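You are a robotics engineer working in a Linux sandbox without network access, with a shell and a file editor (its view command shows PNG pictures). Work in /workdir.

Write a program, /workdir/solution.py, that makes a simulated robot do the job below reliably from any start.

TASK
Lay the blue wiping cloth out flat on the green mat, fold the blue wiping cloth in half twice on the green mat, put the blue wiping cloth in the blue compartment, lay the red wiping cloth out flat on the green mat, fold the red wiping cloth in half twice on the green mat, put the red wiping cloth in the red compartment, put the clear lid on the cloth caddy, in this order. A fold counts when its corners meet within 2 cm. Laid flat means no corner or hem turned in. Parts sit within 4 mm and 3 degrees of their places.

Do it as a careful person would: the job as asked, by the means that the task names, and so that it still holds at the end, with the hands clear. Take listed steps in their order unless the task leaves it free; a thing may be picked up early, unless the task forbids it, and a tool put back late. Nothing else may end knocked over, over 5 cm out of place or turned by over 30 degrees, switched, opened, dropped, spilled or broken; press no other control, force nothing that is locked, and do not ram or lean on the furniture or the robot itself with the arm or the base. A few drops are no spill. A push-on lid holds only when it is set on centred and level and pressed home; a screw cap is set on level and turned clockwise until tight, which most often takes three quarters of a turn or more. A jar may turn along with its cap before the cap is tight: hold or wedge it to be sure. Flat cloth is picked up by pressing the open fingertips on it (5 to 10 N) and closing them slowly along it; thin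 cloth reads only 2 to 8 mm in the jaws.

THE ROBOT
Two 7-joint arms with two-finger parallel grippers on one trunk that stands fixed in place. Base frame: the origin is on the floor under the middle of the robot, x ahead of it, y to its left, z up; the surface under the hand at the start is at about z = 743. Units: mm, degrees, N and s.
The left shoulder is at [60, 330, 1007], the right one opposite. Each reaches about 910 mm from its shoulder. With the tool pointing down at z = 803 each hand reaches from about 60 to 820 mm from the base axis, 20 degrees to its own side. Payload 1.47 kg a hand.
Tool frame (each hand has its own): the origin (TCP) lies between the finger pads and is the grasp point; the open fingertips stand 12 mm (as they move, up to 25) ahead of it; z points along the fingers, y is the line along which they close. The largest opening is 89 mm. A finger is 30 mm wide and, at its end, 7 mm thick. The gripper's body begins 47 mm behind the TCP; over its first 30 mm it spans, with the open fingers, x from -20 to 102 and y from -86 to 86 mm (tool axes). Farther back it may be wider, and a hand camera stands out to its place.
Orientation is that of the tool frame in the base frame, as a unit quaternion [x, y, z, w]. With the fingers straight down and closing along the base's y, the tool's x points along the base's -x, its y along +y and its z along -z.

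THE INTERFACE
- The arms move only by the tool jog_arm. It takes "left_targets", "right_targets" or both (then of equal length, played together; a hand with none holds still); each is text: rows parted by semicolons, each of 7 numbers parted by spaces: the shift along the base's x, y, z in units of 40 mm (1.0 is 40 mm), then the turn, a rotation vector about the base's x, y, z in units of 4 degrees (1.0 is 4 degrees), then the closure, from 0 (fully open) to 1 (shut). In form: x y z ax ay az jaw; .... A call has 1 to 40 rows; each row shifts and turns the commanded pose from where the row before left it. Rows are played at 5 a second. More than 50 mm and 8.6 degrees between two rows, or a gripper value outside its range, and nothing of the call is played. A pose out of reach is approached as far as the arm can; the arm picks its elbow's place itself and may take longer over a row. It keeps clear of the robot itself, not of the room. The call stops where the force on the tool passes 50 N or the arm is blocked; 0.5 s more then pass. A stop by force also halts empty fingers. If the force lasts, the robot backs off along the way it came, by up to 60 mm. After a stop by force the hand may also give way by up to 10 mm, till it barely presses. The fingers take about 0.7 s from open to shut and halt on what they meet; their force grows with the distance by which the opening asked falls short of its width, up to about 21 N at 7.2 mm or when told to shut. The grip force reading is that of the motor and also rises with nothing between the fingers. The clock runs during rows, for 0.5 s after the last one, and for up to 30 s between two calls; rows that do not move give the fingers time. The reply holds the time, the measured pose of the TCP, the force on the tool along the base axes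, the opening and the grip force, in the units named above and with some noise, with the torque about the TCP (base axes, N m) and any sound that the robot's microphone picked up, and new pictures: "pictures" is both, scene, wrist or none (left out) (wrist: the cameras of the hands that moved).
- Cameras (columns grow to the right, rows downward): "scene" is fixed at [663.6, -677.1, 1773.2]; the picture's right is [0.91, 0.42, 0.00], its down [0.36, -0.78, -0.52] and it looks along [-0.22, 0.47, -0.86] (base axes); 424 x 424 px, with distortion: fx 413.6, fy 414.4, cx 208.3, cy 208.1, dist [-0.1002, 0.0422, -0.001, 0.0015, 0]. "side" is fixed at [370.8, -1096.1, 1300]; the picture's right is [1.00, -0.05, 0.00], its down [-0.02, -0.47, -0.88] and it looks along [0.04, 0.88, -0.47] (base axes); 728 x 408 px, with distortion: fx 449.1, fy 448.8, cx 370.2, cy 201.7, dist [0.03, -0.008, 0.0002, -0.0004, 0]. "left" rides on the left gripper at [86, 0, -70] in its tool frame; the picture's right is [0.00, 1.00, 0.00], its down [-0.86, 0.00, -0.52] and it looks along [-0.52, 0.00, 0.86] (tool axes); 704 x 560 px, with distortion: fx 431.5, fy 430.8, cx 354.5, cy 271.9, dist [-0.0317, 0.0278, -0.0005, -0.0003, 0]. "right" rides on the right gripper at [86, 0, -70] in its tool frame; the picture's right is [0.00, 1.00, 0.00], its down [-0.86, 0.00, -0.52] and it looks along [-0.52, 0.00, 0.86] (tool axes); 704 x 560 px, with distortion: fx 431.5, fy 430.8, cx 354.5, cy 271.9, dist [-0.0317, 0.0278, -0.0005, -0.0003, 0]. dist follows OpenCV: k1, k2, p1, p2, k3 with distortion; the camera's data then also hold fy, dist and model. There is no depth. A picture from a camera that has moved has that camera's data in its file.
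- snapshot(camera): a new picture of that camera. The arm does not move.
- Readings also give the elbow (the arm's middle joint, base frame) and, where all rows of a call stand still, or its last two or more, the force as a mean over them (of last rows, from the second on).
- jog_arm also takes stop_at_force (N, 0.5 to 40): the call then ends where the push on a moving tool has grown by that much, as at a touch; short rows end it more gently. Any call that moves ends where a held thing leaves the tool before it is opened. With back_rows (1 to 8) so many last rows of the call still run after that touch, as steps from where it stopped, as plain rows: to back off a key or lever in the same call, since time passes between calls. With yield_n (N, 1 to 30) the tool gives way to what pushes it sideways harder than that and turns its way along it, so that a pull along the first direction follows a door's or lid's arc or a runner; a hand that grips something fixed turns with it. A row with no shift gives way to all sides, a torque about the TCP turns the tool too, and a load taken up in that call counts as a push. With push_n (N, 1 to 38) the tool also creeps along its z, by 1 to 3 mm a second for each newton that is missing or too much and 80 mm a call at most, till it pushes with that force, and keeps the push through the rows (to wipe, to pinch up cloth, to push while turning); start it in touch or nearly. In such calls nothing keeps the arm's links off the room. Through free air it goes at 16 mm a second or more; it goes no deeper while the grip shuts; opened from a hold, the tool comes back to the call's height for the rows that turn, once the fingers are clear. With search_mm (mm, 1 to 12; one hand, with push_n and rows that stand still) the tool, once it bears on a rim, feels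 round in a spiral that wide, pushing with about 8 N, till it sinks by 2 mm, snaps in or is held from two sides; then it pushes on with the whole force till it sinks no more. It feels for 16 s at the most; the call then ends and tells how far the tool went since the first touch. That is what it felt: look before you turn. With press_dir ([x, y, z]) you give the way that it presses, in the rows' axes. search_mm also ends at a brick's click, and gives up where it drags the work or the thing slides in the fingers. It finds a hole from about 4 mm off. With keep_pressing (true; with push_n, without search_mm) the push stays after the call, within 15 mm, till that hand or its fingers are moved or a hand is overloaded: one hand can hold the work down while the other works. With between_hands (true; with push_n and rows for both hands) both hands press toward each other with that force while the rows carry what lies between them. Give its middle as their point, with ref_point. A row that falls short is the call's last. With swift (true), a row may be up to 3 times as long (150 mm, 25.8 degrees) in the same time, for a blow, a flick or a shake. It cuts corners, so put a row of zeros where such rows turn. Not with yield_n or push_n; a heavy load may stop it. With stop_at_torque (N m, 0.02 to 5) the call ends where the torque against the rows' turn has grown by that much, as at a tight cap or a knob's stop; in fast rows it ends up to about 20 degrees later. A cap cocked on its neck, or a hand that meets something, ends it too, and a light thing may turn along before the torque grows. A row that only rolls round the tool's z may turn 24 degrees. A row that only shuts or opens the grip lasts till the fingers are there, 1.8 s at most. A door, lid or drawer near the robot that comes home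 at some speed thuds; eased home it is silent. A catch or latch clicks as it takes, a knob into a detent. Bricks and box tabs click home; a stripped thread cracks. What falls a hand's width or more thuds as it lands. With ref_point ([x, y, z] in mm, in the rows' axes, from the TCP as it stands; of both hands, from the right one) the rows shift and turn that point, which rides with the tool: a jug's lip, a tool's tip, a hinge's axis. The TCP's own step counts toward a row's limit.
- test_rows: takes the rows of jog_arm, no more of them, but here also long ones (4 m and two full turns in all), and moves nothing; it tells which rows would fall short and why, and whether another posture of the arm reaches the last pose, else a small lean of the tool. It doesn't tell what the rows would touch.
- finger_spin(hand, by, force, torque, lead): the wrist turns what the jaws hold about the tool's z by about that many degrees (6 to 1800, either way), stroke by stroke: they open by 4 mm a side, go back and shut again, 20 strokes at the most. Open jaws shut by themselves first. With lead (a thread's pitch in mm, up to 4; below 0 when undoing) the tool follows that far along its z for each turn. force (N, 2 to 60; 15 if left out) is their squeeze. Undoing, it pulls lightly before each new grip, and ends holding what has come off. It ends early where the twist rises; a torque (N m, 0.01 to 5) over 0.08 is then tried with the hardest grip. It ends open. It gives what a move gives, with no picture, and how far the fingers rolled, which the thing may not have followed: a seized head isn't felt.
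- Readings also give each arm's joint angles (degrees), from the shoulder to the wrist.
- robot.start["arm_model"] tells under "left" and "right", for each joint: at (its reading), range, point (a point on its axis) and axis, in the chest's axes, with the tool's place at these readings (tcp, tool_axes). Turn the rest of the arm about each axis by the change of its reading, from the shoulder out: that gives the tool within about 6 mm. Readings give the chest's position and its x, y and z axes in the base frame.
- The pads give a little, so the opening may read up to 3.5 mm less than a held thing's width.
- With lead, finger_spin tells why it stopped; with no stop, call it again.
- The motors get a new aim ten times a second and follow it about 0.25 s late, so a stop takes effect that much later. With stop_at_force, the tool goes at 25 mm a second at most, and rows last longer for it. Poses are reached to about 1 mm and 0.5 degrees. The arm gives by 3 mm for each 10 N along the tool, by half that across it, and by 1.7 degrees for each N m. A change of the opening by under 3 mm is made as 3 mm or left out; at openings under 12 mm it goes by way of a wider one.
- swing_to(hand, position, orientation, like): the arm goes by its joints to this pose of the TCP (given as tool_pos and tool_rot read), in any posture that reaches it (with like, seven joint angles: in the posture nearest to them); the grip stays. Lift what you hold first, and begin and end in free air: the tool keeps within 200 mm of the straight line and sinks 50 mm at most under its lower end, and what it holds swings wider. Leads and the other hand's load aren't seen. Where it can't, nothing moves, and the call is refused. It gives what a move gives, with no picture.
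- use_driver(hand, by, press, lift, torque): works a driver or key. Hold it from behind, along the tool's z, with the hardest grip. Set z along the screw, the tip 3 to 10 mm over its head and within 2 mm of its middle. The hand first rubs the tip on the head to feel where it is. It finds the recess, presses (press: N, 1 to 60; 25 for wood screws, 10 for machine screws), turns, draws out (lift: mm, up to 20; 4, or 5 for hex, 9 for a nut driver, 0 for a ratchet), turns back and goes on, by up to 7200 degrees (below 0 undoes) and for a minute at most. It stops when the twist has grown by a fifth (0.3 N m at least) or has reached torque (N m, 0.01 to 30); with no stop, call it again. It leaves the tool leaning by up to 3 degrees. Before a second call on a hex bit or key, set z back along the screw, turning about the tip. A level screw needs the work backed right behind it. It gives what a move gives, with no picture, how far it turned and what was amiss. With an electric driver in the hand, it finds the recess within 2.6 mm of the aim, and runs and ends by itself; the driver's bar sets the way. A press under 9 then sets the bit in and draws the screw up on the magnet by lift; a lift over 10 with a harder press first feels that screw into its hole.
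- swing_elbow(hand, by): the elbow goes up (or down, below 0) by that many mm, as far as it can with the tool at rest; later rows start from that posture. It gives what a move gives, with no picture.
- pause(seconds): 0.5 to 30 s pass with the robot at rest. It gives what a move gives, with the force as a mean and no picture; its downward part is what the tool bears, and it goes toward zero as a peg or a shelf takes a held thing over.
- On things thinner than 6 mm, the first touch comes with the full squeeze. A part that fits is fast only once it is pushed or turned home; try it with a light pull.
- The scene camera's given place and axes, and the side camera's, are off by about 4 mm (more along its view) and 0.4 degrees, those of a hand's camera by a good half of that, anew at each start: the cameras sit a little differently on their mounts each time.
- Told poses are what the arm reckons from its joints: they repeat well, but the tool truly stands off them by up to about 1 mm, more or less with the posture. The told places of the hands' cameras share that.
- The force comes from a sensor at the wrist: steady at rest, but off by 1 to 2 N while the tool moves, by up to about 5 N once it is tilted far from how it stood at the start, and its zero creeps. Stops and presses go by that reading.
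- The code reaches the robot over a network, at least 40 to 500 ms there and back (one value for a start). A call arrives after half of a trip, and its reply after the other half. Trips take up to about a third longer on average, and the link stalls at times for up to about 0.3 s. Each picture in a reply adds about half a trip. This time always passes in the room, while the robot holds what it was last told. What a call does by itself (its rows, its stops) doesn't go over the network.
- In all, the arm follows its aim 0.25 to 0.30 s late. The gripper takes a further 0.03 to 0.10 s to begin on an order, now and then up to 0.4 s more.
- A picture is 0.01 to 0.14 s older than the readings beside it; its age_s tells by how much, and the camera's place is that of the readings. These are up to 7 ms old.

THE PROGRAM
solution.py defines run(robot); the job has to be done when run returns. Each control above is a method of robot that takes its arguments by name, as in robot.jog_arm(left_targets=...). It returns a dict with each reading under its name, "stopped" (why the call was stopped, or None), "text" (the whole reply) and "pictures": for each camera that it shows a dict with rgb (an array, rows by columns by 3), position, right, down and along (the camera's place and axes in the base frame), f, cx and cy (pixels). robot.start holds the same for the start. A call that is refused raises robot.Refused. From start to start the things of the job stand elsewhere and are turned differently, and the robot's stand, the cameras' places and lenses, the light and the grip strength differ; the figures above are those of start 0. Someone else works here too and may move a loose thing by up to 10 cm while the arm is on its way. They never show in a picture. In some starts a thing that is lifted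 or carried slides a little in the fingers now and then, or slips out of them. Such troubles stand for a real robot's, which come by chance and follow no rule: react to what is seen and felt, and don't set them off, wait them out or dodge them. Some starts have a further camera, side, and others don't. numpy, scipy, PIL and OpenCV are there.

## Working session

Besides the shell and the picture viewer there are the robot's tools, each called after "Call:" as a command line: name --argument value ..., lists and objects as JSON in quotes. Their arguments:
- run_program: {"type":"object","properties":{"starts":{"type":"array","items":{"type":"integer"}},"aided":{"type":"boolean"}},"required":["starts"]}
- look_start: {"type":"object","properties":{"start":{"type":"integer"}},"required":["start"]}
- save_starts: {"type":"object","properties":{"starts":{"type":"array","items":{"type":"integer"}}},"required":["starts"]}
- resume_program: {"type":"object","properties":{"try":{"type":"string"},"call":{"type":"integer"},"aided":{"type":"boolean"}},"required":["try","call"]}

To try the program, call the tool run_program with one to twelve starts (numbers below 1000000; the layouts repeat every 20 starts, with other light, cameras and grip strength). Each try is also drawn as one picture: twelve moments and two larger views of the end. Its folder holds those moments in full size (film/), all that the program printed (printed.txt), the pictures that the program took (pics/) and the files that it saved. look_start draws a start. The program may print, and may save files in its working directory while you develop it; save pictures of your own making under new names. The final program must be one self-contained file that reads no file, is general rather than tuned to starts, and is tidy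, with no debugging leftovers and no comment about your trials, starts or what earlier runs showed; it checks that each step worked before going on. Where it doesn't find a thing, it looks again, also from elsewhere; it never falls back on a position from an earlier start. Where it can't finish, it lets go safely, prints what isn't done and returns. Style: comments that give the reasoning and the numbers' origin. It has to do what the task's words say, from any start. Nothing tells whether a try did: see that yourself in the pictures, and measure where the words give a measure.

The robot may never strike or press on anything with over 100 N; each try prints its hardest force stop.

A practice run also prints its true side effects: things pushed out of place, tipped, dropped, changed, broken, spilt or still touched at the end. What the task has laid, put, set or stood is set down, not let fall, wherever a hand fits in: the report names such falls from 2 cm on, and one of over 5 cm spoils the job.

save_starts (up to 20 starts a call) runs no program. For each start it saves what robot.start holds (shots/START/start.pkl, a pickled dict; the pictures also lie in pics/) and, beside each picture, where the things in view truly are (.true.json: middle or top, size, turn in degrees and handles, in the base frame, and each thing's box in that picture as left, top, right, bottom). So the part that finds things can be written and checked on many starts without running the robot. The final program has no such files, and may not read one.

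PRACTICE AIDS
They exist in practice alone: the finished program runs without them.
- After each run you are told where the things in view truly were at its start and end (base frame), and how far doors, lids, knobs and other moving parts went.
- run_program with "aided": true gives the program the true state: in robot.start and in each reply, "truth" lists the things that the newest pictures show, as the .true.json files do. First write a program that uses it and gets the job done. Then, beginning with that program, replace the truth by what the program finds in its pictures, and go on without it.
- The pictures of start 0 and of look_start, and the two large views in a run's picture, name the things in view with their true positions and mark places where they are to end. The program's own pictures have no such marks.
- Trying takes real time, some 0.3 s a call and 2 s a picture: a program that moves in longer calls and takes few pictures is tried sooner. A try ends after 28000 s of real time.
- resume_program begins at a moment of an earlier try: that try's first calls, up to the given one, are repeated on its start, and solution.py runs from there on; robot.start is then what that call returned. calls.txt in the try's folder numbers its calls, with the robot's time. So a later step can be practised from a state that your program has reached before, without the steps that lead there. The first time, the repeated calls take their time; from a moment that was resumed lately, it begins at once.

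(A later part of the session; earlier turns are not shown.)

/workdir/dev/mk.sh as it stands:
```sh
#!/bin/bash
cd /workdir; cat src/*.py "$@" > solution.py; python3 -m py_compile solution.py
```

View /workdir/t.png

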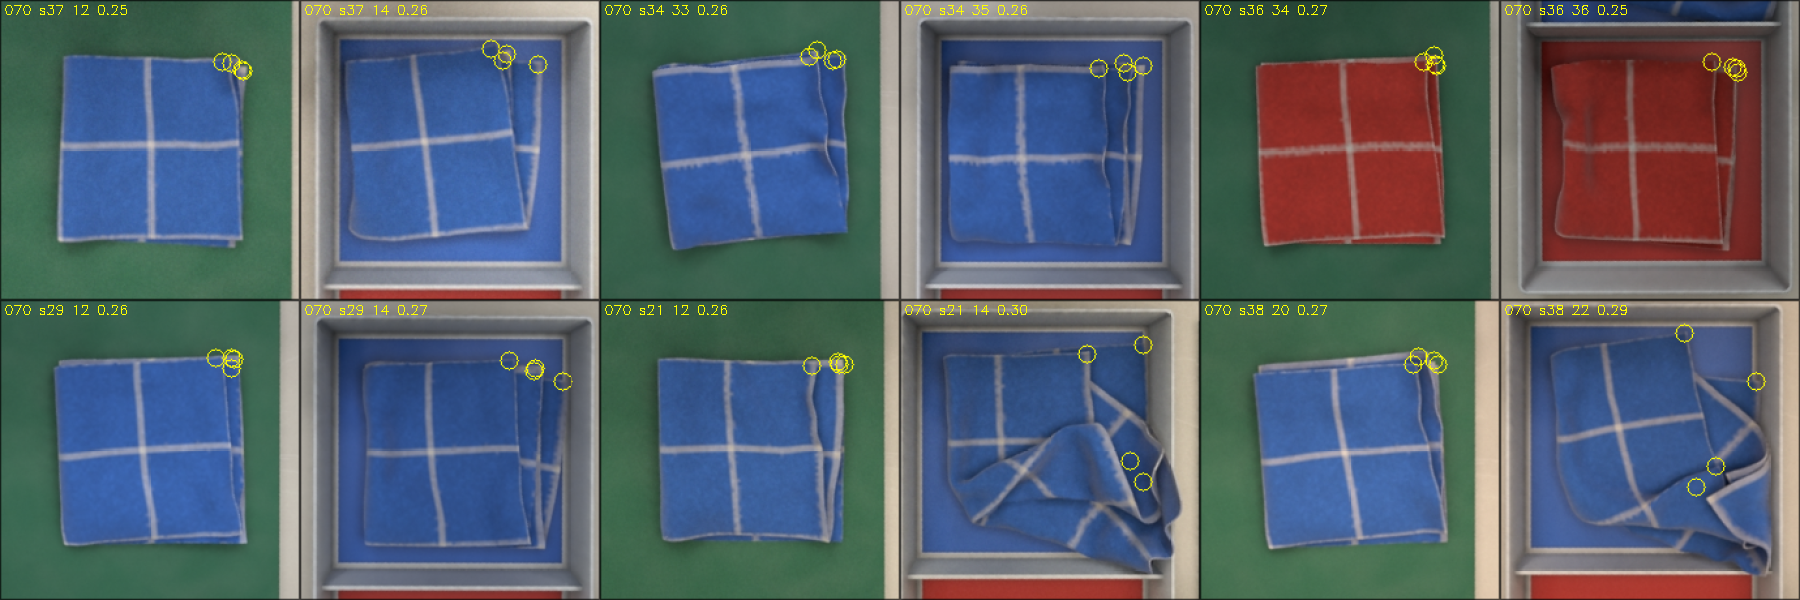

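```bash
cd /workdir; cat dev/x13.py dev/x0.py dev/dx.sh; for r in 063 067; do echo == $r; tail -22 runs/${r}_start17/log.txt | cut -c1-220; done
```

```text
def run(robot):
    job, arms, hands = begin(robot, error=E17); variant()
    near = 'right' if job.mat[1] > 20 else 'left'
    def after(name, pics):
        f = getattr(hands, name)
        def g(*a, **k):
            if name == 'check_holds': print('    F', [ints(arms.force(h)) for h in HANDS])
            r = f(*a, **k)
            peek(arms, name, pics) if pics and LOG.get('peek', 1) else say(arms, name, _tips(arms_of(arms)))
            return r
        setattr(hands, name, g)
    after('scoop', [near]); after('turn_over', [near]); after('drop_end', [OTHER[near]]); after('iron', HANDS); after('check_holds', [])
    try:
        strip = job.find_cloth('blue'); say(arms, 'strip', ints(strip.square()))
        place = job.fold_second(strip)
        packet = top(job, 'end', xy=place)
        if V.get('stow', 1) and spread(arms) < 22:
            centre, axis, _ = job.find_compartment('blue'); job.carry_in(packet, centre, axis); top(job, 'in', xy=centre)
    except Exception: fail()

# ---- resume harness
def begin(robot, colour='blue', error=None):
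    job = Job(robot); arms = LOG['arms'] = job.arms; LOG['colour'] = colour
    job.mat = np.array(_thing(arms, 'green mat')['top'][:2]); job.mat_size = np.array([380., 350])
    job.middle = job.mat + [-12.0, np.clip(-0.1 * job.mat[1], -8, 8)]; job.caddy = job.mat + [0, -300]
    job.places[colour] = job.mat
    if error: arms.camera_error = {h: np.array(e) for h, e in zip(('right', 'left'), error)}
    return job, arms, job.hands
E17 = ([1.52, 0.96], [-0.27, -1.9]); E0 = ([3.22, -2.26], [-2.34, 1.75])
CROPS = []
def peek(arms, tag, hands=HANDS):
    "own camera's view of the jaws"
    say(arms, tag, _tips(arms_of(arms)))
    for h in hands:
        s = _picture(arms, h); u, v = project(s, arms.tip(h)).astype(int)
        im = s['rgb'][max(v - 130, 0):v + 170, u - 170:u + 170, ::-1].copy(); im = cv2.resize(im, (340, 300))
        cv2.putText(im, '%s %s' % (tag, h[0]), (4, 14), 0, 0.5, (0, 255, 255), 1); CROPS.append(im)
    tile()
def top(job, tag, hand='right', xy=None, height=330.0):
    v = job.look(hand, job.mat if xy is None else xy, height); t = _cloth(job.arms)
    c = np.array(t['centre'][:2]); w = TopView(v.shot, c, (150, 170)); im = w.rgb[:, :, ::-1].copy()
    for k in t['own_corners']: cv2.circle(im, (int(k[1] - w.origin[1]), int(k[0] - w.origin[0])), 3, (0, 255, 255), 1)
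    cv2.putText(im, tag, (4, 14), 0, 0.5, (0, 255, 255), 1); CROPS.append(im); tile()
    say(job.arms, tag, 'SPREAD %.0f' % spread(job.arms), [ints(q) for q in pairs(job.arms)])
    return job.cloth_in(v, LOG['colour'])
def tile(cols=4):
    ims = CROPS + [np.zeros_like(CROPS[0])] * (-len(CROPS) % cols)
    cv2.imwrite('crops.png', np.vstack([np.hstack(ims[i:i + cols]) for i in range(0, len(ims), cols)]))
class arms_of:
    def __init__(s, arms): s.arms = arms
def far_peek(arms, tag, h, at):
    say(arms, tag, _tips(arms_of(arms)))
    s = _picture(arms, h); u, v = project(s, np.array(at, float)).astype(int); u = np.clip(u, 200, 504); v = np.clip(v, 176, 384)
    im = cv2.resize(s['rgb'][v - 176:v + 176, u - 200:u + 200, ::-1].copy(), (340, 300))
    cv2.putText(im, '%s %s' % (tag, h[0]), (4, 14), 0, 0.5, (0, 255, 255), 1); CROPS.append(im); tile()
def variant():
    lines = open('/workdir/dev/queue.txt').read().strip().split('\n')
    if 'dry' not in os.getcwd(): open('/workdir/dev/queue.txt', 'w').write('\n'.join(lines[1:]))
    print('VARIANT', lines[0]); V.update(eval('dict(%s)' % lines[0]))
#!/bin/sh
# dry run of a resume experiment: dev/dx.sh dev/x8.py pickle
cd /workdir; dev/mk.sh dev/log.py dev/x0.py $1; rm -f /tmp/dry/log.txt; DEV="dev/log.py dev/x0.py $1" python3 dev/dry.py "
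rob=job.robot; rob.start=dict(rob.r); Job.find_cloth=lambda s,c,h=0: (s.look('right',s.mat), cloth)[1]
run(rob)" ${2:-runs/028_start17/k_10.pkl}; cut -c1-120 /tmp/dry/log.txt | tail -${3:-8}
== 063
147s strip [[384, 222], [521, 225], [523, -49], [386, -51]] 388,-51,6 385,-51,1 384,222,1 384,221,3 0.5
     heights [{'right': np.float64(1.6), 'left': np.float64(1.1)}, {'right': np.float64(-0.2), 'left': np.float64(-0.3)}]
164s    part [[-1, -3, 8], [0, -3, 6]] 389,-34,4 386,-34,1 385,220,1 384,219,3 0.48
166s scooped l(504,-5,4)w9.2 r(407,-2,6)w3.1 390,-6,10 387,-5,3 385,222,1 385,221,3 0.42
167s held l(503,-2,13)w8.5 r(406,-3,14)w3.1 389,-6,19 386,-5,11 385,223,1 385,222,3 0.42
172s laid l(502,181,10)w8.5 r(403,180,11)w3.1 386,179,16 384,177,9 393,235,1 393,234,3 0.25
174s off  386,213,24 391,208,26 394,243,1 394,242,3 0.26
177s   anchored [[0, 0, 0], [0, 0, 1]] 386,212,23 390,208,25 394,243,1 394,242,3 0.26
179s iron  380,235,18 389,230,6 377,240,1 377,240,3 0.25
      force [[0, 0, 1], [0, 0, 4]]
181s ironed  379,237,20 385,225,18 376,240,1 376,239,3 0.26
183s   anchored [[-1, 0, 1], [0, 0, 2]] 379,238,20 386,223,21 376,240,1 376,240,3 0.26
189s iron  380,241,17 384,229,13 376,241,1 376,241,3 0.26
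      force [[0, 0, 4], [0, 0, 6]]
191s ironed  379,239,19 382,225,18 375,239,1 375,239,3 0.26
198s pic 2 right 379,239,19 382,225,17 375,239,1 375,239,3 0.26
198s end SPREAD 22 [[0, 0, -2], [3, -14, -2]] 379,239,19 382,225,17 375,239,1 375,239,3 0.26
201s pic 3 right 379,239,19 382,225,17 375,239,1 375,239,3 0.26
201s >> carry_in 379,239,19 382,225,17 375,239,1 375,239,3 0.26
     scoop [ 3.5 -0.1] 6.1 [-0.4 -1.1  5.5]
224s pic 4 right 326,-153,18 325,-164,17 327,-140,3 328,-141,8 0.27
224s in SPREAD 28 [[-1, 1, -5], [-1, -11, -1]] 326,-153,18 325,-164,17 327,-140,3 328,-141,8 0.27
== 067
147s pic 1 right 388,-51,6 385,-51,1 384,222,1 384,221,3 0.5
     seen sides [134, 275, 137, 269] cut 5 dent 3 skew -4 area 0.479 at [454, 87] +0
147s strip [[384, 222], [521, 225], [523, -49], [386, -51]] 388,-51,6 385,-51,1 384,222,1 384,221,3 0.5
147s >> fold_second 388,-51,6 385,-51,1 384,222,1 384,221,3 0.5
     scoop [array([ 1.1, -0.2]), array([ 2.2, -0.2])] [10.9, 6.5]
166s scoop l(503,-2,13)w10.9 r(405,-3,15)w6.5 389,-7,13 388,-6,5 387,220,1 386,220,3 0.42
166s   before l(503,-2,13)w10.9 r(405,-3,15)w6.5 389,-7,13 388,-6,5 387,220,1 386,220,3 0.42
168s turn_over l(502,97,11)w10.9 r(404,97,15)w2.7 388,96,19 386,94,9 387,221,1 387,220,3 0.31
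171s drop_end  387,108,22 389,93,28 386,221,1 386,220,3 0.33
174s   before l(504,123,13)w0.0 r(402,122,14)w3.1 383,121,7 388,121,16 377,222,1 377,221,3 0.33
177s turn_over l(504,-34,7)w0.0 r(405,-34,9)w3.1 385,-39,1 391,-35,11 370,210,1 370,209,3 0.48
177s   before l(504,-34,7)w0.0 r(405,-34,9)w3.1 385,-39,1 391,-35,11 370,210,1 370,209,3 0.48
182s turn_over l(502,207,13)w0.0 r(403,205,14)w3.1 384,201,6 389,205,16 369,212,1 369,212,5 0.26
184s drop_end  382,200,13 383,207,16 369,212,1 369,211,4 0.26
191s pic 2 right 382,200,13 383,207,16 369,212,1 369,211,4 0.26
191s end SPREAD 21 [[0, 1, -3], [-1, -7, -3]] 382,200,13 383,207,16 369,212,1 369,211,4 0.26
194s pic 3 right 382,200,13 383,207,16 369,212,1 369,211,4 0.26
194s >> carry_in 382,200,13 383,207,16 369,212,1 369,211,4 0.26
     scoop [array([3.3, 0.1])] [8.2]
209s scoop r(441,123,13)w8.2 379,197,14 379,204,18 367,209,1 367,208,4 0.21
220s pic 4 right 339,-153,19 336,-162,11 324,-156,2 325,-157,5 0.24
220s in SPREAD 23 [[-1, 1, -3], [-3, -9, -8]] 339,-153,19 336,-162,11 324,-156,2 325,-157,5 0.24
```

```bash
cd /workdir; wc -l src/*.py dev/log.py dev/t10.py dev/x0.py dev/x13.py; cat src/a_motion.py
```

```text
  349 src/a_motion.py
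  351 src/b_vision.py
  229 src/c_cloth.py
  633 src/d_job.py
  118 dev/log.py
   61 dev/t10.py
   40 dev/x0.py
   20 dev/x13.py
 1801 total
"""Lay out, fold twice and stow two wiping cloths, then put the lid on their caddy.

Units are mm, degrees and N, in the base frame. A pose is
[x, y, z of the shut fingertips, yaw, pitch, roll, opening].
"""
from itertools import product

import cv2
import numpy as np
from scipy.ndimage import map_coordinates
from scipy.spatial.transform import Rotation

HANDS = ("left", "right")
OTHER = {"left": "right", "right": "left"}
OUTWARD = {"left": 1.0, "right": -1.0}
MAT_Z = 743.0       # top of the mat, as the task gives it
TABLE_Z = 740.0     # the mat is 3 mm thick
TRAVEL_Z = 840.0    # clears the caddy's rim (50 mm) and a crumpled cloth (60 mm)
TIP = 24.5          # shut fingertips ahead of the TCP
CAMERA = np.array([86.0, 0.0, -70.0 - TIP])  # hand camera from the fingertips, tool axes
LOOK_PITCH = 31.2   # the camera leans by this much, so this pitch points it straight down
REACH = 632.0       # shoulder to wrist: the links add up to 649, less a margin
GIVE = 0.33         # mm that the arm gives along the tool for each N
# Yaws that joint 7 allows (its range is 350 degrees, the middle is not at yaw 0).
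YAW_RANGE = {"left": (-15.0, 300.0), "right": (-300.0, 15.0)}
# Side by side the hands point their cameras the same way: facing cameras would meet.
PAIR_YAW = {"left": 90.0, "right": -270.0}
# Joint angles of either arm with its elbow up, well inside all limits (the arms are mirror images).
EASY_POSTURE = [45.0, -40.0, -35.0, 138.0, -22.0, 78.0, -158.0]


class Trouble(Exception):
    """A step did not work; the caller lets go, looks again and starts it anew."""


class FellShort(Trouble):
    """An arm met a joint's limit or its own body."""


# ---------------------------------------------------------------- geometry

def unit(v):
    v = np.asarray(v, float)
    return v / max(np.linalg.norm(v), 1e-9)


def length(v):
    return float(np.linalg.norm(v))


def across(v):
    """v turned by 90 degrees in the table's plane."""
    return np.array([-v[1], v[0]])


def heading(turn):
    return np.array([np.cos(np.radians(turn)), np.sin(np.radians(turn))])


def pose(xy, z, yaw, opening=0.0, pitch=0.0):
    return np.array([xy[0], xy[1], z, yaw, pitch, 0.0, opening], float)


def changed(p, by=(0, 0, 0), **fields):
    p = np.array(p, float)
    for name, value in fields.items():
        p[("x", "y", "z", "yaw", "pitch", "roll", "opening").index(name)] = value
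    p[:3] += by
    return p


FINGERS_DOWN = np.diag([-1.0, 1.0, -1.0])


def orientation(yaw, pitch, roll):
    """The roll is about a level line and the pitch about the jaws' own axis, so a held ridge stays level."""
    return FINGERS_DOWN @ Rotation.from_euler("ZXY", [-yaw, roll, pitch], degrees=True).as_matrix()


def yaw_for(hand, ridge, near):
    """The yaw next to `near` that lays the fingers' width along the line `ridge`."""
    low, high = YAW_RANGE[hand]
    yaws = np.degrees(np.arctan2(ridge[1], ridge[0])) + 180.0 * np.arange(-3, 4)
    yaws = yaws[(yaws >= low) & (yaws <= high)]
    return float(yaws[np.argmin(abs(yaws - near))])


def tip_shortfall(opening):
    """How far open fingertips stand behind shut ones: they swing on 55 mm links."""
    return TIP + 30.0 - np.sqrt(55.0 ** 2 - (opening / 2 - 9.0) ** 2)


def hand_balls(tcp, axes, opening):
    """The hand as balls (centres, radii): fingers, body, camera, its strut, box, wrist."""
    half = opening / 2
    balls = np.array([
        [0, half + 6, 5, 19], [0, -half - 6, 5, 19], [0, half + 22, -40, 22],
        [0, -half - 22, -40, 22], [0, 22, -70, 40], [0, -22, -70, 40], [0, 0, -125, 52],
        [88, 0, -78, 22], [58, 0, -105, 14], [-48, 0, -95, 27], [0, 0, -185, 46],
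        [0, 0, -245, 52], [0, 0, -280, 52]], float)
    return tcp + balls[:, :3] @ axes.T, balls[:, 3]


# ---------------------------------------------------------------- motion

class Arms:
    """Turns poses into jog rows and keeps the two hands off each other."""

    def __init__(self, robot):
        self.robot = robot
        self.reading = dict(robot.start)
        self.shoulder = {h: np.array([60.0, 330.0 * s, 1007.0]) for h, s in zip(HANDS, (1, -1))}
        self.pose, self.aim = {}, {}
        self.camera_error = {h: np.zeros(2) for h in HANDS}  # along the picture's right and down
        for hand in HANDS:
            width = self.width(hand)
            self.pose[hand] = pose((0, 0), 0, 0, width if width > 12 else 0.0)
            self.resync(hand)

    def width(self, hand):
        return self.reading[hand + "_grip_width"]

    def force(self, hand):
        return np.array(self.reading[hand + "_contact_force"], float)

    def axes(self, hand):
        return Rotation.from_quat(self.reading[hand + "_tool_rot"]).as_matrix()

    def tip(self, hand):
        return np.array(self.reading[hand + "_tool_pos"]) + TIP * self.axes(hand)[:, 2]

    def resync(self, hand):
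        """After a stop the rows go on from where the hand is, not from where it was sent."""
        axes, force, p = self.axes(hand), self.force(hand), self.pose[hand]
        p[:3] = self.tip(hand) - GIVE / 2 * (force + axes[:, 2] * (force @ axes[:, 2]))
        turn, p[5], p[4] = Rotation.from_matrix(FINGERS_DOWN @ axes).as_euler("ZXY", degrees=True)
        # Joint 7 reads about -135 at yaw 0; that tells which full turn the yaw is in.
        rough = OUTWARD[hand] * (self.reading[hand + "_joint angles"][6] + 135.0)
        p[3] = rough + (-turn - rough + 180) % 360 - 180
        self.aim[hand] = (p[:3] - TIP * axes[:, 2], axes)

    def stretch_of(self, hand, tip, axes):
        """Shoulder to wrist. The wrist lies 247 behind the TCP and 76 off the tool's axis."""
        v = self.shoulder[hand] - (tip - (TIP + 247.0) * axes[:, 2])
        along = v @ axes[:, 2]
        return np.hypot(along, np.sqrt(max(v @ v - along ** 2, 0.0)) - 76.0)

    def reaches(self, hand, xy):
        """Whether the hand gets to the table there with its fingers straight down."""
        away = length(np.asarray(xy) - self.shoulder[hand][:2])
        return away > 170 and self.stretch_of(hand, np.array([*xy, MAT_Z]), FINGERS_DOWN) <= REACH

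    def frame(self, hand, p):
        """TCP and axes of a pose. Beyond the reach, the fingers lean outward to get there."""
        axes = orientation(*p[3:6])
        if self.stretch_of(hand, p[:3], axes) > REACH:
            hinge = np.cross(unit([*(p[:2] - self.shoulder[hand][:2]), 0]), [0, 0, 1])
            low, high = 0.0, np.radians(50)
            for _ in range(9):
                lean = (low + high) / 2
                leant = Rotation.from_rotvec(hinge * lean).as_matrix() @ axes
                low, high = (lean, high) if self.stretch_of(hand, p[:3], leant) > REACH else (low, lean)
            axes = leant
        return p[:3] - TIP * axes[:, 2], axes

    def dip(self, hand, p):
        """How far the lowest corner of leaning fingertips (30 by 5 mm) lies under their middle."""
        return float(abs(self.frame(hand, p)[1][2, :2]) @ [15, p[6] / 2 + 5])

    def gap(self, poses):
        """Free space between the hands; a hand that is not named stays where it is."""
        both = {**self.pose, **poses}
        (a, ra), (b, rb) = (hand_balls(*self.frame(h, both[h]), both[h][6]) for h in HANDS)
        return float((np.linalg.norm(a[:, None] - b, axis=2) - ra[:, None] - rb).min())

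    def plan(self, ways, step, hold):
        """Rows (one pose for each hand) through the waypoints, `step` mm apart at most."""
        ways = {h: np.atleast_2d(np.array(w, float)) for h, w in ways.items()}
        rows, at = [], {h: self.pose[h] for h in ways}
        for i in range(max(map(len, ways.values()))):
            to = {h: w[min(i, len(w) - 1)] for h, w in ways.items()}
            count = 1
            for h in ways:
                lean = [Rotation.from_matrix(self.frame(h, p)[1] @ orientation(*p[3:6]).T)
                        for p in (at[h], to[h])]
                turn = length((to[h] - at[h])[3:6]) + 1.5 * np.degrees((lean[0] * lean[1].inv()).magnitude())
                # A row may be 50 mm and 8.6 degrees long.
                count = max(count, length((to[h] - at[h])[:3]) / step, turn / 8.0)
            count = int(np.ceil(count - 1e-6))
            rows += [{h: at[h] + (to[h] - at[h]) * k / count for h in ways} for k in range(1, count + 1)]
            at = to
        return rows + [at] * hold

    def is_clear(self, rows):
        limit = min(6.0, self.gap({}) - 1.0)
        return all(self.gap(row) >= limit for row in rows)

    def jog_rows(self, rows):
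        """Rows as numbers for jog_arm, with the frames they lead to; long ones are split."""
        out, aim = [], dict(self.aim)
        for row in rows:
            goal = {h: self.frame(h, p) for h, p in row.items()}
            steps = {h: (tcp - aim[h][0], Rotation.from_matrix(axes @ aim[h][1].T).as_rotvec(degrees=True))
                     for h, (tcp, axes) in goal.items()}
            parts = int(max(max(length(s) / 49.5, length(t) / 8.5) for s, t in steps.values())) + 1
            numbers = {h: [*(s / 40 / parts), *(t / 4 / parts), np.clip(1 - row[h][6] / 89, 0, 1)]
                       for h, (s, t) in steps.items()}
            for k in range(1, parts + 1):
                frames = {h: (aim[h][0] + s * k / parts,
                              Rotation.from_rotvec(t * k / parts, degrees=True).as_matrix() @ aim[h][1])
                          for h, (s, t) in steps.items()}
                out.append((row, numbers, frames))
            aim.update(goal)
        return out

    def move(self, ways, step=44.0, hold=0, checked=True, **options):
        """Play the waypoints of one hand or both. Returns whether a touch ended the call."""
        rows = self.plan(ways, step, hold)
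        if checked and not self.is_clear(rows):
            raise Trouble("the hands would touch each other")
        rows = self.jog_rows(rows)
        for first in range(0, len(rows), 40):
            part = rows[first:first + 40]
            targets = {h + "_targets": ";".join(" ".join("%.5f" % v for v in numbers[h])
                                                for _, numbers, _ in part) for h in ways}
            reply = self.robot.jog_arm(**targets, **options)
            self.reading.update(reply)
            astray = False
            for h in ways:
                self.pose[h], self.aim[h] = part[-1][0][h].copy(), part[-1][2][h]
                turned = np.degrees(Rotation.from_matrix(self.axes(h) @ self.aim[h][1].T).magnitude())
                off = length(self.tip(h) - self.pose[h][:3]) - GIVE * length(self.force(h))
                if reply["stopped"] or off > 6 or turned > 4 or "push_n" in options:
                    self.resync(h)
                    astray = astray or off > 15 or turned > 20
            if reply["stopped"] and "stop_at_force" in options:
                return True
            if reply["stopped"]:
                raise Trouble(reply["stopped"])
            if astray:
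                raise FellShort("an arm fell short of its way")
        return False

    def shift(self, hands, by=(0, 0, 0), step=44.0, hold=0, **fields):
        self.move({h: changed(self.pose[h], by, **fields) for h in hands}, step, hold)

    def spin(self, hand, yaw):
        """Turn an empty upright hand on the spot: rows that only roll may be 24 degrees."""
        p = self.pose[hand]
        count = int(abs(yaw - p[3]) / 23) + 1
        rows = [{hand: changed(p, yaw=y)} for y in np.linspace(p[3], yaw, count + 1)[1:]]
        upright = self.aim[hand][1][2, 2] < -0.9999 and self.frame(hand, p)[1][2, 2] < -0.9999
        if upright and self.is_clear(rows):
            row = "0 0 0 0 0 %.5f %.5f" % ((yaw - p[3]) / count / 4, np.clip(1 - p[6] / 89, 0, 1))
            turn = Rotation.from_euler("z", yaw - p[3], degrees=True).as_matrix()
            self.reading.update(self.robot.jog_arm(**{hand + "_targets": ";".join([row] * count)}))
            self.pose[hand], self.aim[hand] = rows[-1][hand], (self.aim[hand][0], turn @ self.aim[hand][1])
            if self.reading["stopped"] or length(self.axes(hand) - self.aim[hand][1]) > 0.1:
                self.resync(hand)

    def raise_elbows(self, hands=HANDS):
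        """To spare a far turned wrist an arm drops its elbow inward, into the other arm's way."""
        for hand in hands:
            self.reading.update(self.robot.swing_elbow(hand=hand, by=250.0))

    def part(self):
        """Hands that stand in each other's way go straight apart, the upper one upward too."""
        apart = unit([*(self.pose["left"] - self.pose["right"])[:2], 0.0] + np.array([0.0, 30.0, 0.0]))
        upper = max(HANDS, key=lambda h: self.pose[h][2])
        for h in (upper, OTHER[upper]):
            if self.pose[h][6] > 0 or self.width(h) < 1:
                rise = [0, 0, 60 if h == upper else 0] if self.pose[h][2] > TRAVEL_Z - 15 else [0, 0, 90]
                self.move({h: [changed(self.pose[h], rise), changed(self.pose[h], OUTWARD[h] * 160 * apart + rise)]},
                          25.0, checked=False, stop_at_force=15.0)

    def wound_up(self, hand):
        """Whether the arm has drifted toward the limits of its shoulder, upper arm, forearm or wrist."""
        joints = self.reading[hand + "_joint angles"]
        return abs(joints[0]) > 152 or abs(joints[2]) > 163 or abs(joints[4]) > 100 or joints[5] < 0

    def unwind(self, hand):
        """Swing a hand to its own side, into an easy posture, and no lower than it is."""
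        if self.pose[hand][2] < 940:
            self.shift([hand], z=950.0)
        place = [380.0, 330.0 * OUTWARD[hand], max(1010.0, float(self.pose[hand][2]) + TIP)]
        try:
            self.reading.update(self.robot.swing_to(
                hand=hand, position=place, orientation=[0.0, 1.0, 0.0, 0.0], like=EASY_POSTURE))
        except self.robot.Refused:
            self.raise_elbows([hand])
        self.resync(hand)

    def travel(self, goals):
        """Take empty hands to their goals; an arm that falls short tries on in another posture."""
        for attempt in range(3):
            # The upper hand goes first: it is in the other's way up.
            for h in sorted(goals, key=lambda h: -self.pose[h][2]):
                if attempt == 2 or self.wound_up(h):
                    self.unwind(h)
            try:
                return self.travel_once(goals)
            except FellShort:
                if attempt == 2:
                    raise
                self.raise_elbows()

    def travel_once(self, goals):
        """Go over everything on the table, or straight if the goal is close by."""
        low = [h for h in goals if self.pose[h][2] < TRAVEL_Z - 15]
        if low and any(abs(goals[h][3] - self.pose[h][3]) > 110 for h in low):
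            self.shift(low, z=TRAVEL_Z)
        for h, goal in goals.items():
            if abs(goal[3] - self.pose[h][3]) > 110:
                self.spin(h, goal[3])

        def way(h):
            here, goal = self.pose[h], goals[h]
            if length((goal - here)[:4]) < 25:
                return [goal]
            points = [changed(here, z=TRAVEL_Z)] if here[2] < TRAVEL_Z - 15 else []
            return points + ([changed(goal, z=TRAVEL_Z)] if goal[2] < TRAVEL_Z - 15 else []) + [goal]

        def is_free(first):
            rows = self.plan({first: way(first)}, 46.0, 0)
            return self.is_clear(rows + [{**rows[-1], **row} for row in self.plan({OTHER[first]: way(OTHER[first])}, 46.0, 0)])

        if len(goals) == 1 or self.is_clear(self.plan({h: way(h) for h in goals}, 46.0, 0)):
            self.move({h: way(h) for h in goals}, 46.0)
            return
        # One after the other. The hand that is nearer to its goal begins, or the other arm would get under it.
        for h in sorted(goals, key=lambda h: (not is_free(h), length((goals[h] - self.pose[h])[:2]))):
            self.move({h: way(h)}, 46.0)

    def picture(self, camera):
        reply = self.robot.snapshot(camera=camera)
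        self.reading.update(reply)
        shot = dict(reply["pictures"][camera])
        if camera in HANDS:
            shot["hand"] = (self.tip(camera), self.axes(camera), self.width(camera))
            shot["position"] = shot["position"] - self.camera_error[camera] @ [shot["right"], shot["down"]]
        return shot


def look_pose(xy, height, yaw):
    """Puts the hand's camera `height` over xy, looking straight down past open fingers."""
    # The fingers stand in one side of the picture; the shift moves xy away from them.
    xy = np.asarray(xy) + 0.09 * height * np.array([np.cos(np.radians(yaw)), np.sin(np.radians(yaw))])
    tip = np.array([*xy, MAT_Z + height]) - orientation(yaw, LOOK_PITCH, 0) @ CAMERA
    return pose(tip, tip[2], yaw, 89.0, LOOK_PITCH)
```

```bash
cd /workdir; cat src/c_cloth.py
```

```text
# ---------------------------------------------------------------- handling cloth

HELD = 1.0          # shut jaws read 0, a pinch of cloth 1.5 or more
DOUBLE = 3.5        # one layer reads 3.2 at most, two mostly read 3.6 or more
JAMMED = 8.5        # more than four layers read: the cloth stands crosswise between the jaws
LAYER = 1.15        # a layer's share of a stack's height
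CLEAR = 14.0        # a hem is carried this much over a ramp's top: dragged the wrong way, it would tuck


def yaw_along(hand, way):
    """The yaw that puts the camera on the side `way`, or the nearest that the wrist allows."""
    low, high = YAW_RANGE[hand]
    middle = (low + high) / 2
    yaw = np.degrees(np.arctan2(-way[1], -way[0]))
    return float(np.clip(middle + (yaw - middle + 180) % 360 - 180, low, high))


def ramp(drop, doubt, shallow=4.0):
    """Travel and height of a hand that lays down a cloth that hangs by drop +- doubt.

    A hem tucks under if the cloth is stood on it. So the way falls by only 1 in `shallow`
    while the hem may be touching down. It never gets steeper than 1 in 1, for then the
    hand would pay out more cloth than it covers ground, and that makes a pleat.
    """
    rod = drop - doubt
    points = [(0.0, drop + doubt)]
    for z, run in ((rod - 6, shallow), (0.8 * rod - 5, 2.0), (35.0, 1.0), (30.0, 3.0)):
        points.append((points[-1][0] + run * (points[-1][1] - z), z))
    return points


def roll_for(yaw, way, lean):
    """The roll that makes the fingertips trail by `lean` when the hand goes along `way`."""
    return lean * np.sign(np.array([-np.sin(np.radians(yaw)), np.cos(np.radians(yaw))]) @ way)


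def straddle(anchor, way, yaw, pitch, opening, rise):
    """The pose that has one fingertip at `anchor`, and the other one along `way` from it, `rise` higher."""
    roll = -roll_for(yaw, way, np.degrees(np.arcsin(rise / (max(opening, 20.0) + 5))))
    axes = orientation(yaw, pitch, roll)
    jaw = axes[:, 1] * np.sign(axes[:2, 1] @ way)
    # Of a leaning fingertip, 30 by 7 mm, it is the lowest corner that stands at the anchor's height.
    tip = anchor + opening / 2 * jaw + tip_shortfall(opening) * axes[:, 2]
    return changed(pose(tip, tip[2] + 15 * abs(axes[2, 0]) + 7 * max(jaw[2], 0), yaw, opening, pitch), roll=roll)


class Handling:
    """What the hands can do with a cloth: pinch, hang, stretch, lay down, let go."""

    def __init__(self, arms):
        self.arms = arms

    def touch(self, poses, press):
        """Set the fingertips down on the cloth; returns poses that push by `press`."""
        arms, down = self.arms, {}
        for h, p in poses.items():
            # Fingertips on cloth stand 2 mm over what it lies on.
            down[h] = changed(p, (0, 0, 2 + arms.dip(h, p) - tip_shortfall(p[6]) - GIVE * press))
        arms.travel({h: changed(p, (0, 0, 14 + GIVE * press)) for h, p in down.items()})
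        zero = {h: arms.force(h)[2] for h in poses}
        for _ in range(7):
            arms.move(down, 8.0, hold=1)
            push = {h: arms.force(h)[2] - zero[h] for h in poses}
            down = {h: changed(down[h], (0, 0, GIVE * (f - press) - 0.7 * (f < 1))) for h, f in push.items()}
            if all(max(1.0, 0.8 * press - 1.5) <= f <= press + 6 for h, f in push.items()):
                return down
        raise Trouble("the fingertips do not come to rest on the cloth")

    def closing(self, p, pace):
        """Poses that shut the fingers by `pace` mm a row, with their tips at one height.

        Openings under 12 mm go by way of a wider one, so the steps end at 13. The slight
        turns keep the rows at their pace: a row that only shuts waits for the fingers.
        """
        along = orientation(*p[3:6])[:, 2]
        widths = [*np.linspace(p[6], 13, int(p[6] / pace)), 0, 0, 0]
        return [changed(p, (tip_shortfall(w) - tip_shortfall(p[6])) * along, opening=w, yaw=p[3] + 0.6 * (k % 2))
                for k, w in enumerate(widths, 1)]

    def pinch(self, holds, opening=36.0, press=4.0, floor=MAT_Z, pace=9.0):
        """Press the open fingertips on the cloth, close them along it, and lift a little.

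        A narrow, light pinch takes the top layer alone; by a fold, a firm one takes both.
        """
        poses = {h: pose(xy, floor, yaw, opening, pitch) for h, (xy, yaw, pitch) in holds.items()}
        ways = {h: self.closing(p, pace) for h, p in self.touch(poses, press).items()}
        self.arms.move({h: way + [changed(way[-1], (0, 0, up)) for up in (8, 20)] for h, way in ways.items()})

    def pinch_top(self, holds, inward, press, floor):
        """Pinch the top layer alone: after a miss or a double pinch a hand tries farther `inward`."""
        for tries_left in (2, 1, 0):
            self.pinch(holds, press=press, floor=floor)
            widths = {h: self.arms.width(h) for h in holds if not HELD <= self.arms.width(h) < DOUBLE}
            if not widths or not tries_left:
                break
            self.let_go(widths, 10.0)
            holds = {h: (holds[h][0] + inward[h], *holds[h][1:]) for h in widths}
            press = 8.0 if min(widths.values()) < HELD else 2.5
        self.check_holds(inward)

    def scoop(self, holds, inward, deep, layers, press):
        """Take all layers at an edge: one fingertip stands on them, the other sweeps the edge up to it.

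        `holds` gives each hand's point on the edge, yaw and pitch.
        """
        arms, opening, heights = self.arms, deep + 5, []
        # Level fingers feel the stack with the inner tip; rolled ones feel the mat with the outer tip.
        for drop, floor in ((0.0, layers * LAYER - 1), (layers * LAYER + 5, -1.5)):
            poses = {h: changed(straddle([*(edge + deep * inward), MAT_Z], -inward, yaw, pitch, opening, -drop), z=MAT_Z + floor)
                     for h, (edge, yaw, pitch) in holds.items()}
            self.touch(poses, 4.0)
            heights.append({h: arms.tip(h)[2] + tip_shortfall(opening) - arms.dip(h, p) for h, p in poses.items()})
        ways = {}
        for h, (edge, yaw, pitch) in holds.items():
            stack = np.clip(heights[0][h] - heights[1][h], 0.65 * layers * LAYER, 8.0)
            anchor = [*(edge + deep * inward), heights[1][h] + stack - GIVE * press]
            way = [straddle(anchor, -inward, yaw + 0.6 * (k % 2), pitch, w, -stack - V["bite"])
                   for k, w in enumerate([opening, opening, *np.linspace(opening, 13, int(opening / 6))[1:], 0, 0, 0])]
            ways[h] = way + [changed(way[-1], (0, 0, 12), roll=0.0)] * 2
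        arms.move(ways)
        print("     scoop", [np.round([q[h] - MAT_Z for q in heights], 1) for h in holds], [arms.width(h) for h in holds])

    def turn_over(self, goals, land, lean):
        """Carry a held end in an arc to the goals (place, yaw), leaning by `lean` toward them.

        The arc is a fifth flatter than a half circle: a taut cloth would draw its bottom along.
        """
        arms, ways = self.arms, {}
        for h, (goal, yaw) in goals.items():
            p, way = arms.pose[h], goal - arms.pose[h][:2]
            ways[h] = []
            for part, rise in ((0.1, 0.33), (0.25, 0.6), (0.42, 0.76), (0.58, 0.76), (0.75, 0.6), (0.9, 0.36),
                               (0.99, 0.14), (1.0, 0.0)):
                to = pose(p[:2] + part * way, MAT_Z + land + rise * length(way) / 2, p[3] + part * (yaw - p[3]), 0.0, p[4])
                to[5] = min(1.0, 2 * part) * roll_for(yaw, way, lean)
                ways[h].append(changed(to, (0, 0, arms.dip(h, to))))
        arms.move(ways, 26.0, hold=1)

    def drop_end(self, way):
        """Open and rise, so that the end in the jaws falls over forward."""
        arms = self.arms
        arms.move({h: [changed(p, (*(u * way), up), opening=w, yaw=p[3] + 0.6 * (k % 2)) for k, (u, up, w) in
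                       enumerate(((0, 1, 13), (0, 3, 20), (1, 9, 22), (3, 20, 22), (4, 40, 22)))]
                   for h, p in arms.pose.items()})

    def iron(self, anchors, way, reach):
        """One fingertip holds a packet down, the other pushes its standing end over and presses it flat."""
        ways = {}
        for h, xy in anchors.items():
            yaw, pitch = self.arms.pose[h][3:5]
            steps = [(40, 0, 3), (40, 0, 3), (8, 0, 3), (-1, 0, 3), *((-1, w, 3) for w in np.linspace(13, reach, 5)),
                     *[(-2.5, reach, -0.5)] * V["hold"], (8, reach, 0), (45, reach, 0)]
            ways[h] = [straddle([*xy, MAT_Z + V["stack"] + up], way, yaw + 0.6 * (k % 2), pitch, w, rise)
                       for k, (up, w, rise) in enumerate(steps)]
        self.arms.move(ways, 22.0)

    def check_holds(self, hands):
        for h in hands:
            if self.arms.width(h) < HELD:
                raise Trouble("the %s hand holds no cloth" % h)

    def let_go(self, hands, rise=90.0):
        """Open where the hands are; rise slowly until the fingers are off the cloth."""
        self.arms.move({h: [changed(self.arms.pose[h], (0, 0, up), opening=40.0)
                            for up in (1, 2, 10, rise)] for h in hands})

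    def spread(self, hands, way):
        """Undo a pinch at a hem: open while pressing, and draw the hem out along `way`."""
        ways = {}
        for h in hands:
            p = self.arms.pose[h]
            p = changed(p, z=MAT_Z + 2 + self.arms.dip(h, p) - GIVE * 5)
            # The rear finger all but stands on the cloth, while the front one takes the hem along.
            ways[h] = [p] + [changed(p, (*((w / 2 + 8 * w / 44) * np.asarray(way)), -tip_shortfall(w)), opening=w)
                             for w in (13.0, 21.0, 29.0, 37.0, 44.0, 44.0)]
            ways[h] += [changed(ways[h][-1], (0, 0, up)) for up in (8, 90)]
        self.arms.move(ways)

    def slip_off(self, hands, way):
        """Let go of a fold with leaning fingers: forward first, or they would flick it back."""
        self.arms.move({h: [changed(self.arms.pose[h], (*(u * np.asarray(way)), up), opening=18.0)
                            for u, up in ((1, 1), (3, 2), (14, 5), (30, 14), (36, 80))] for h in hands})

    def stretch(self, most):
        """Part the hands until the cloth is taut, or to `most`; returns how far apart they may stay."""
        arms = self.arms
        line = (arms.pose["left"] - arms.pose["right"])[:2]
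        if length(line) > most - 10:
            return length(line)
        part = (most - length(line)) / 2 * unit(line)
        taut = arms.move({h: changed(arms.pose[h], (*(OUTWARD[h] * part), 15)) for h in HANDS}, 3.7, stop_at_force=3.5)
        self.check_holds(HANDS)
        # A stop comes 0.25 s late, which is about 4 mm for each hand.
        return length((arms.pose["left"] - arms.pose["right"])[:2]) - 8 * taut

    def carry_pair(self, middle, z, span, yaws=None, lean=0.0):
        """Lift a cloth by both hands, `span` apart, to hang along y.

        The hands turn with the line between them, unless their yaws are given.
        """
        arms = self.arms
        left, right = arms.pose["left"][:2], arms.pose["right"][:2]
        here, turn = (left + right) / 2, np.arctan2(*(left - right))
        yaws = yaws or {h: arms.pose[h][3] + np.degrees(turn) for h in HANDS}
        # A camera between the hands needs 200 mm of span and two need 240; else their hands lean apart.
        inward = [h for h in HANDS if abs(yaws[h]) < 180]
        pitch = {h: np.clip(0.6 * (160 + 40 * len(inward) - span), 0, 28) * (h in inward) for h in HANDS}
        ways = {h: [] for h in HANDS}
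        for part, rise in ((0.0, 0.08), (0.2, 0.6), (0.45, 0.92), (0.75, 1.0), (1.0, 1.0)):
            line = np.array([np.sin(turn * (1 - part)), np.cos(turn * (1 - part))])
            for h in HANDS:
                p = arms.pose[h]
                to = pose(here + part * (middle - here) + OUTWARD[h] * span / 2 * line, p[2] + rise * (z - p[2]),
                          p[3] + part * (yaws[h] - p[3]), 0.0, p[4] + min(1.0, 0.5 + rise) * (pitch[h] - p[4]) if pitch[h] > p[4] else p[4] + part * (pitch[h] - p[4]))
                ways[h].append(changed(to, roll=part * roll_for(yaws[h], (1, 0), lean)))
        arms.move(ways, 46.0, hold=2)
        self.check_holds(HANDS)

    def lay(self, hands, way, points, land=2.0, step=28.0, back=12.0):
        """Draw a hanging cloth down along `way` by a ramp of (travel, height) points."""
        arms, way = self.arms, np.asarray(way, float)
        # Going back while landing leaves slack, so that the held part is not pulled under.
        end = points[-1][0]
        points = [*points, (end - back / 3, 22), (end - back * 2 / 3, 16), (end - back, land + 2), (end - back, land)]
        ways = {h: [changed(arms.pose[h], (*(u * way), 0), z=MAT_Z + z) for u, z in points] for h in hands}
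        arms.move({h: [changed(p, (0, 0, arms.dip(h, ways[h][-1]))) for p in ways[h]] for h in hands}, step)
        self.check_holds(hands)
```

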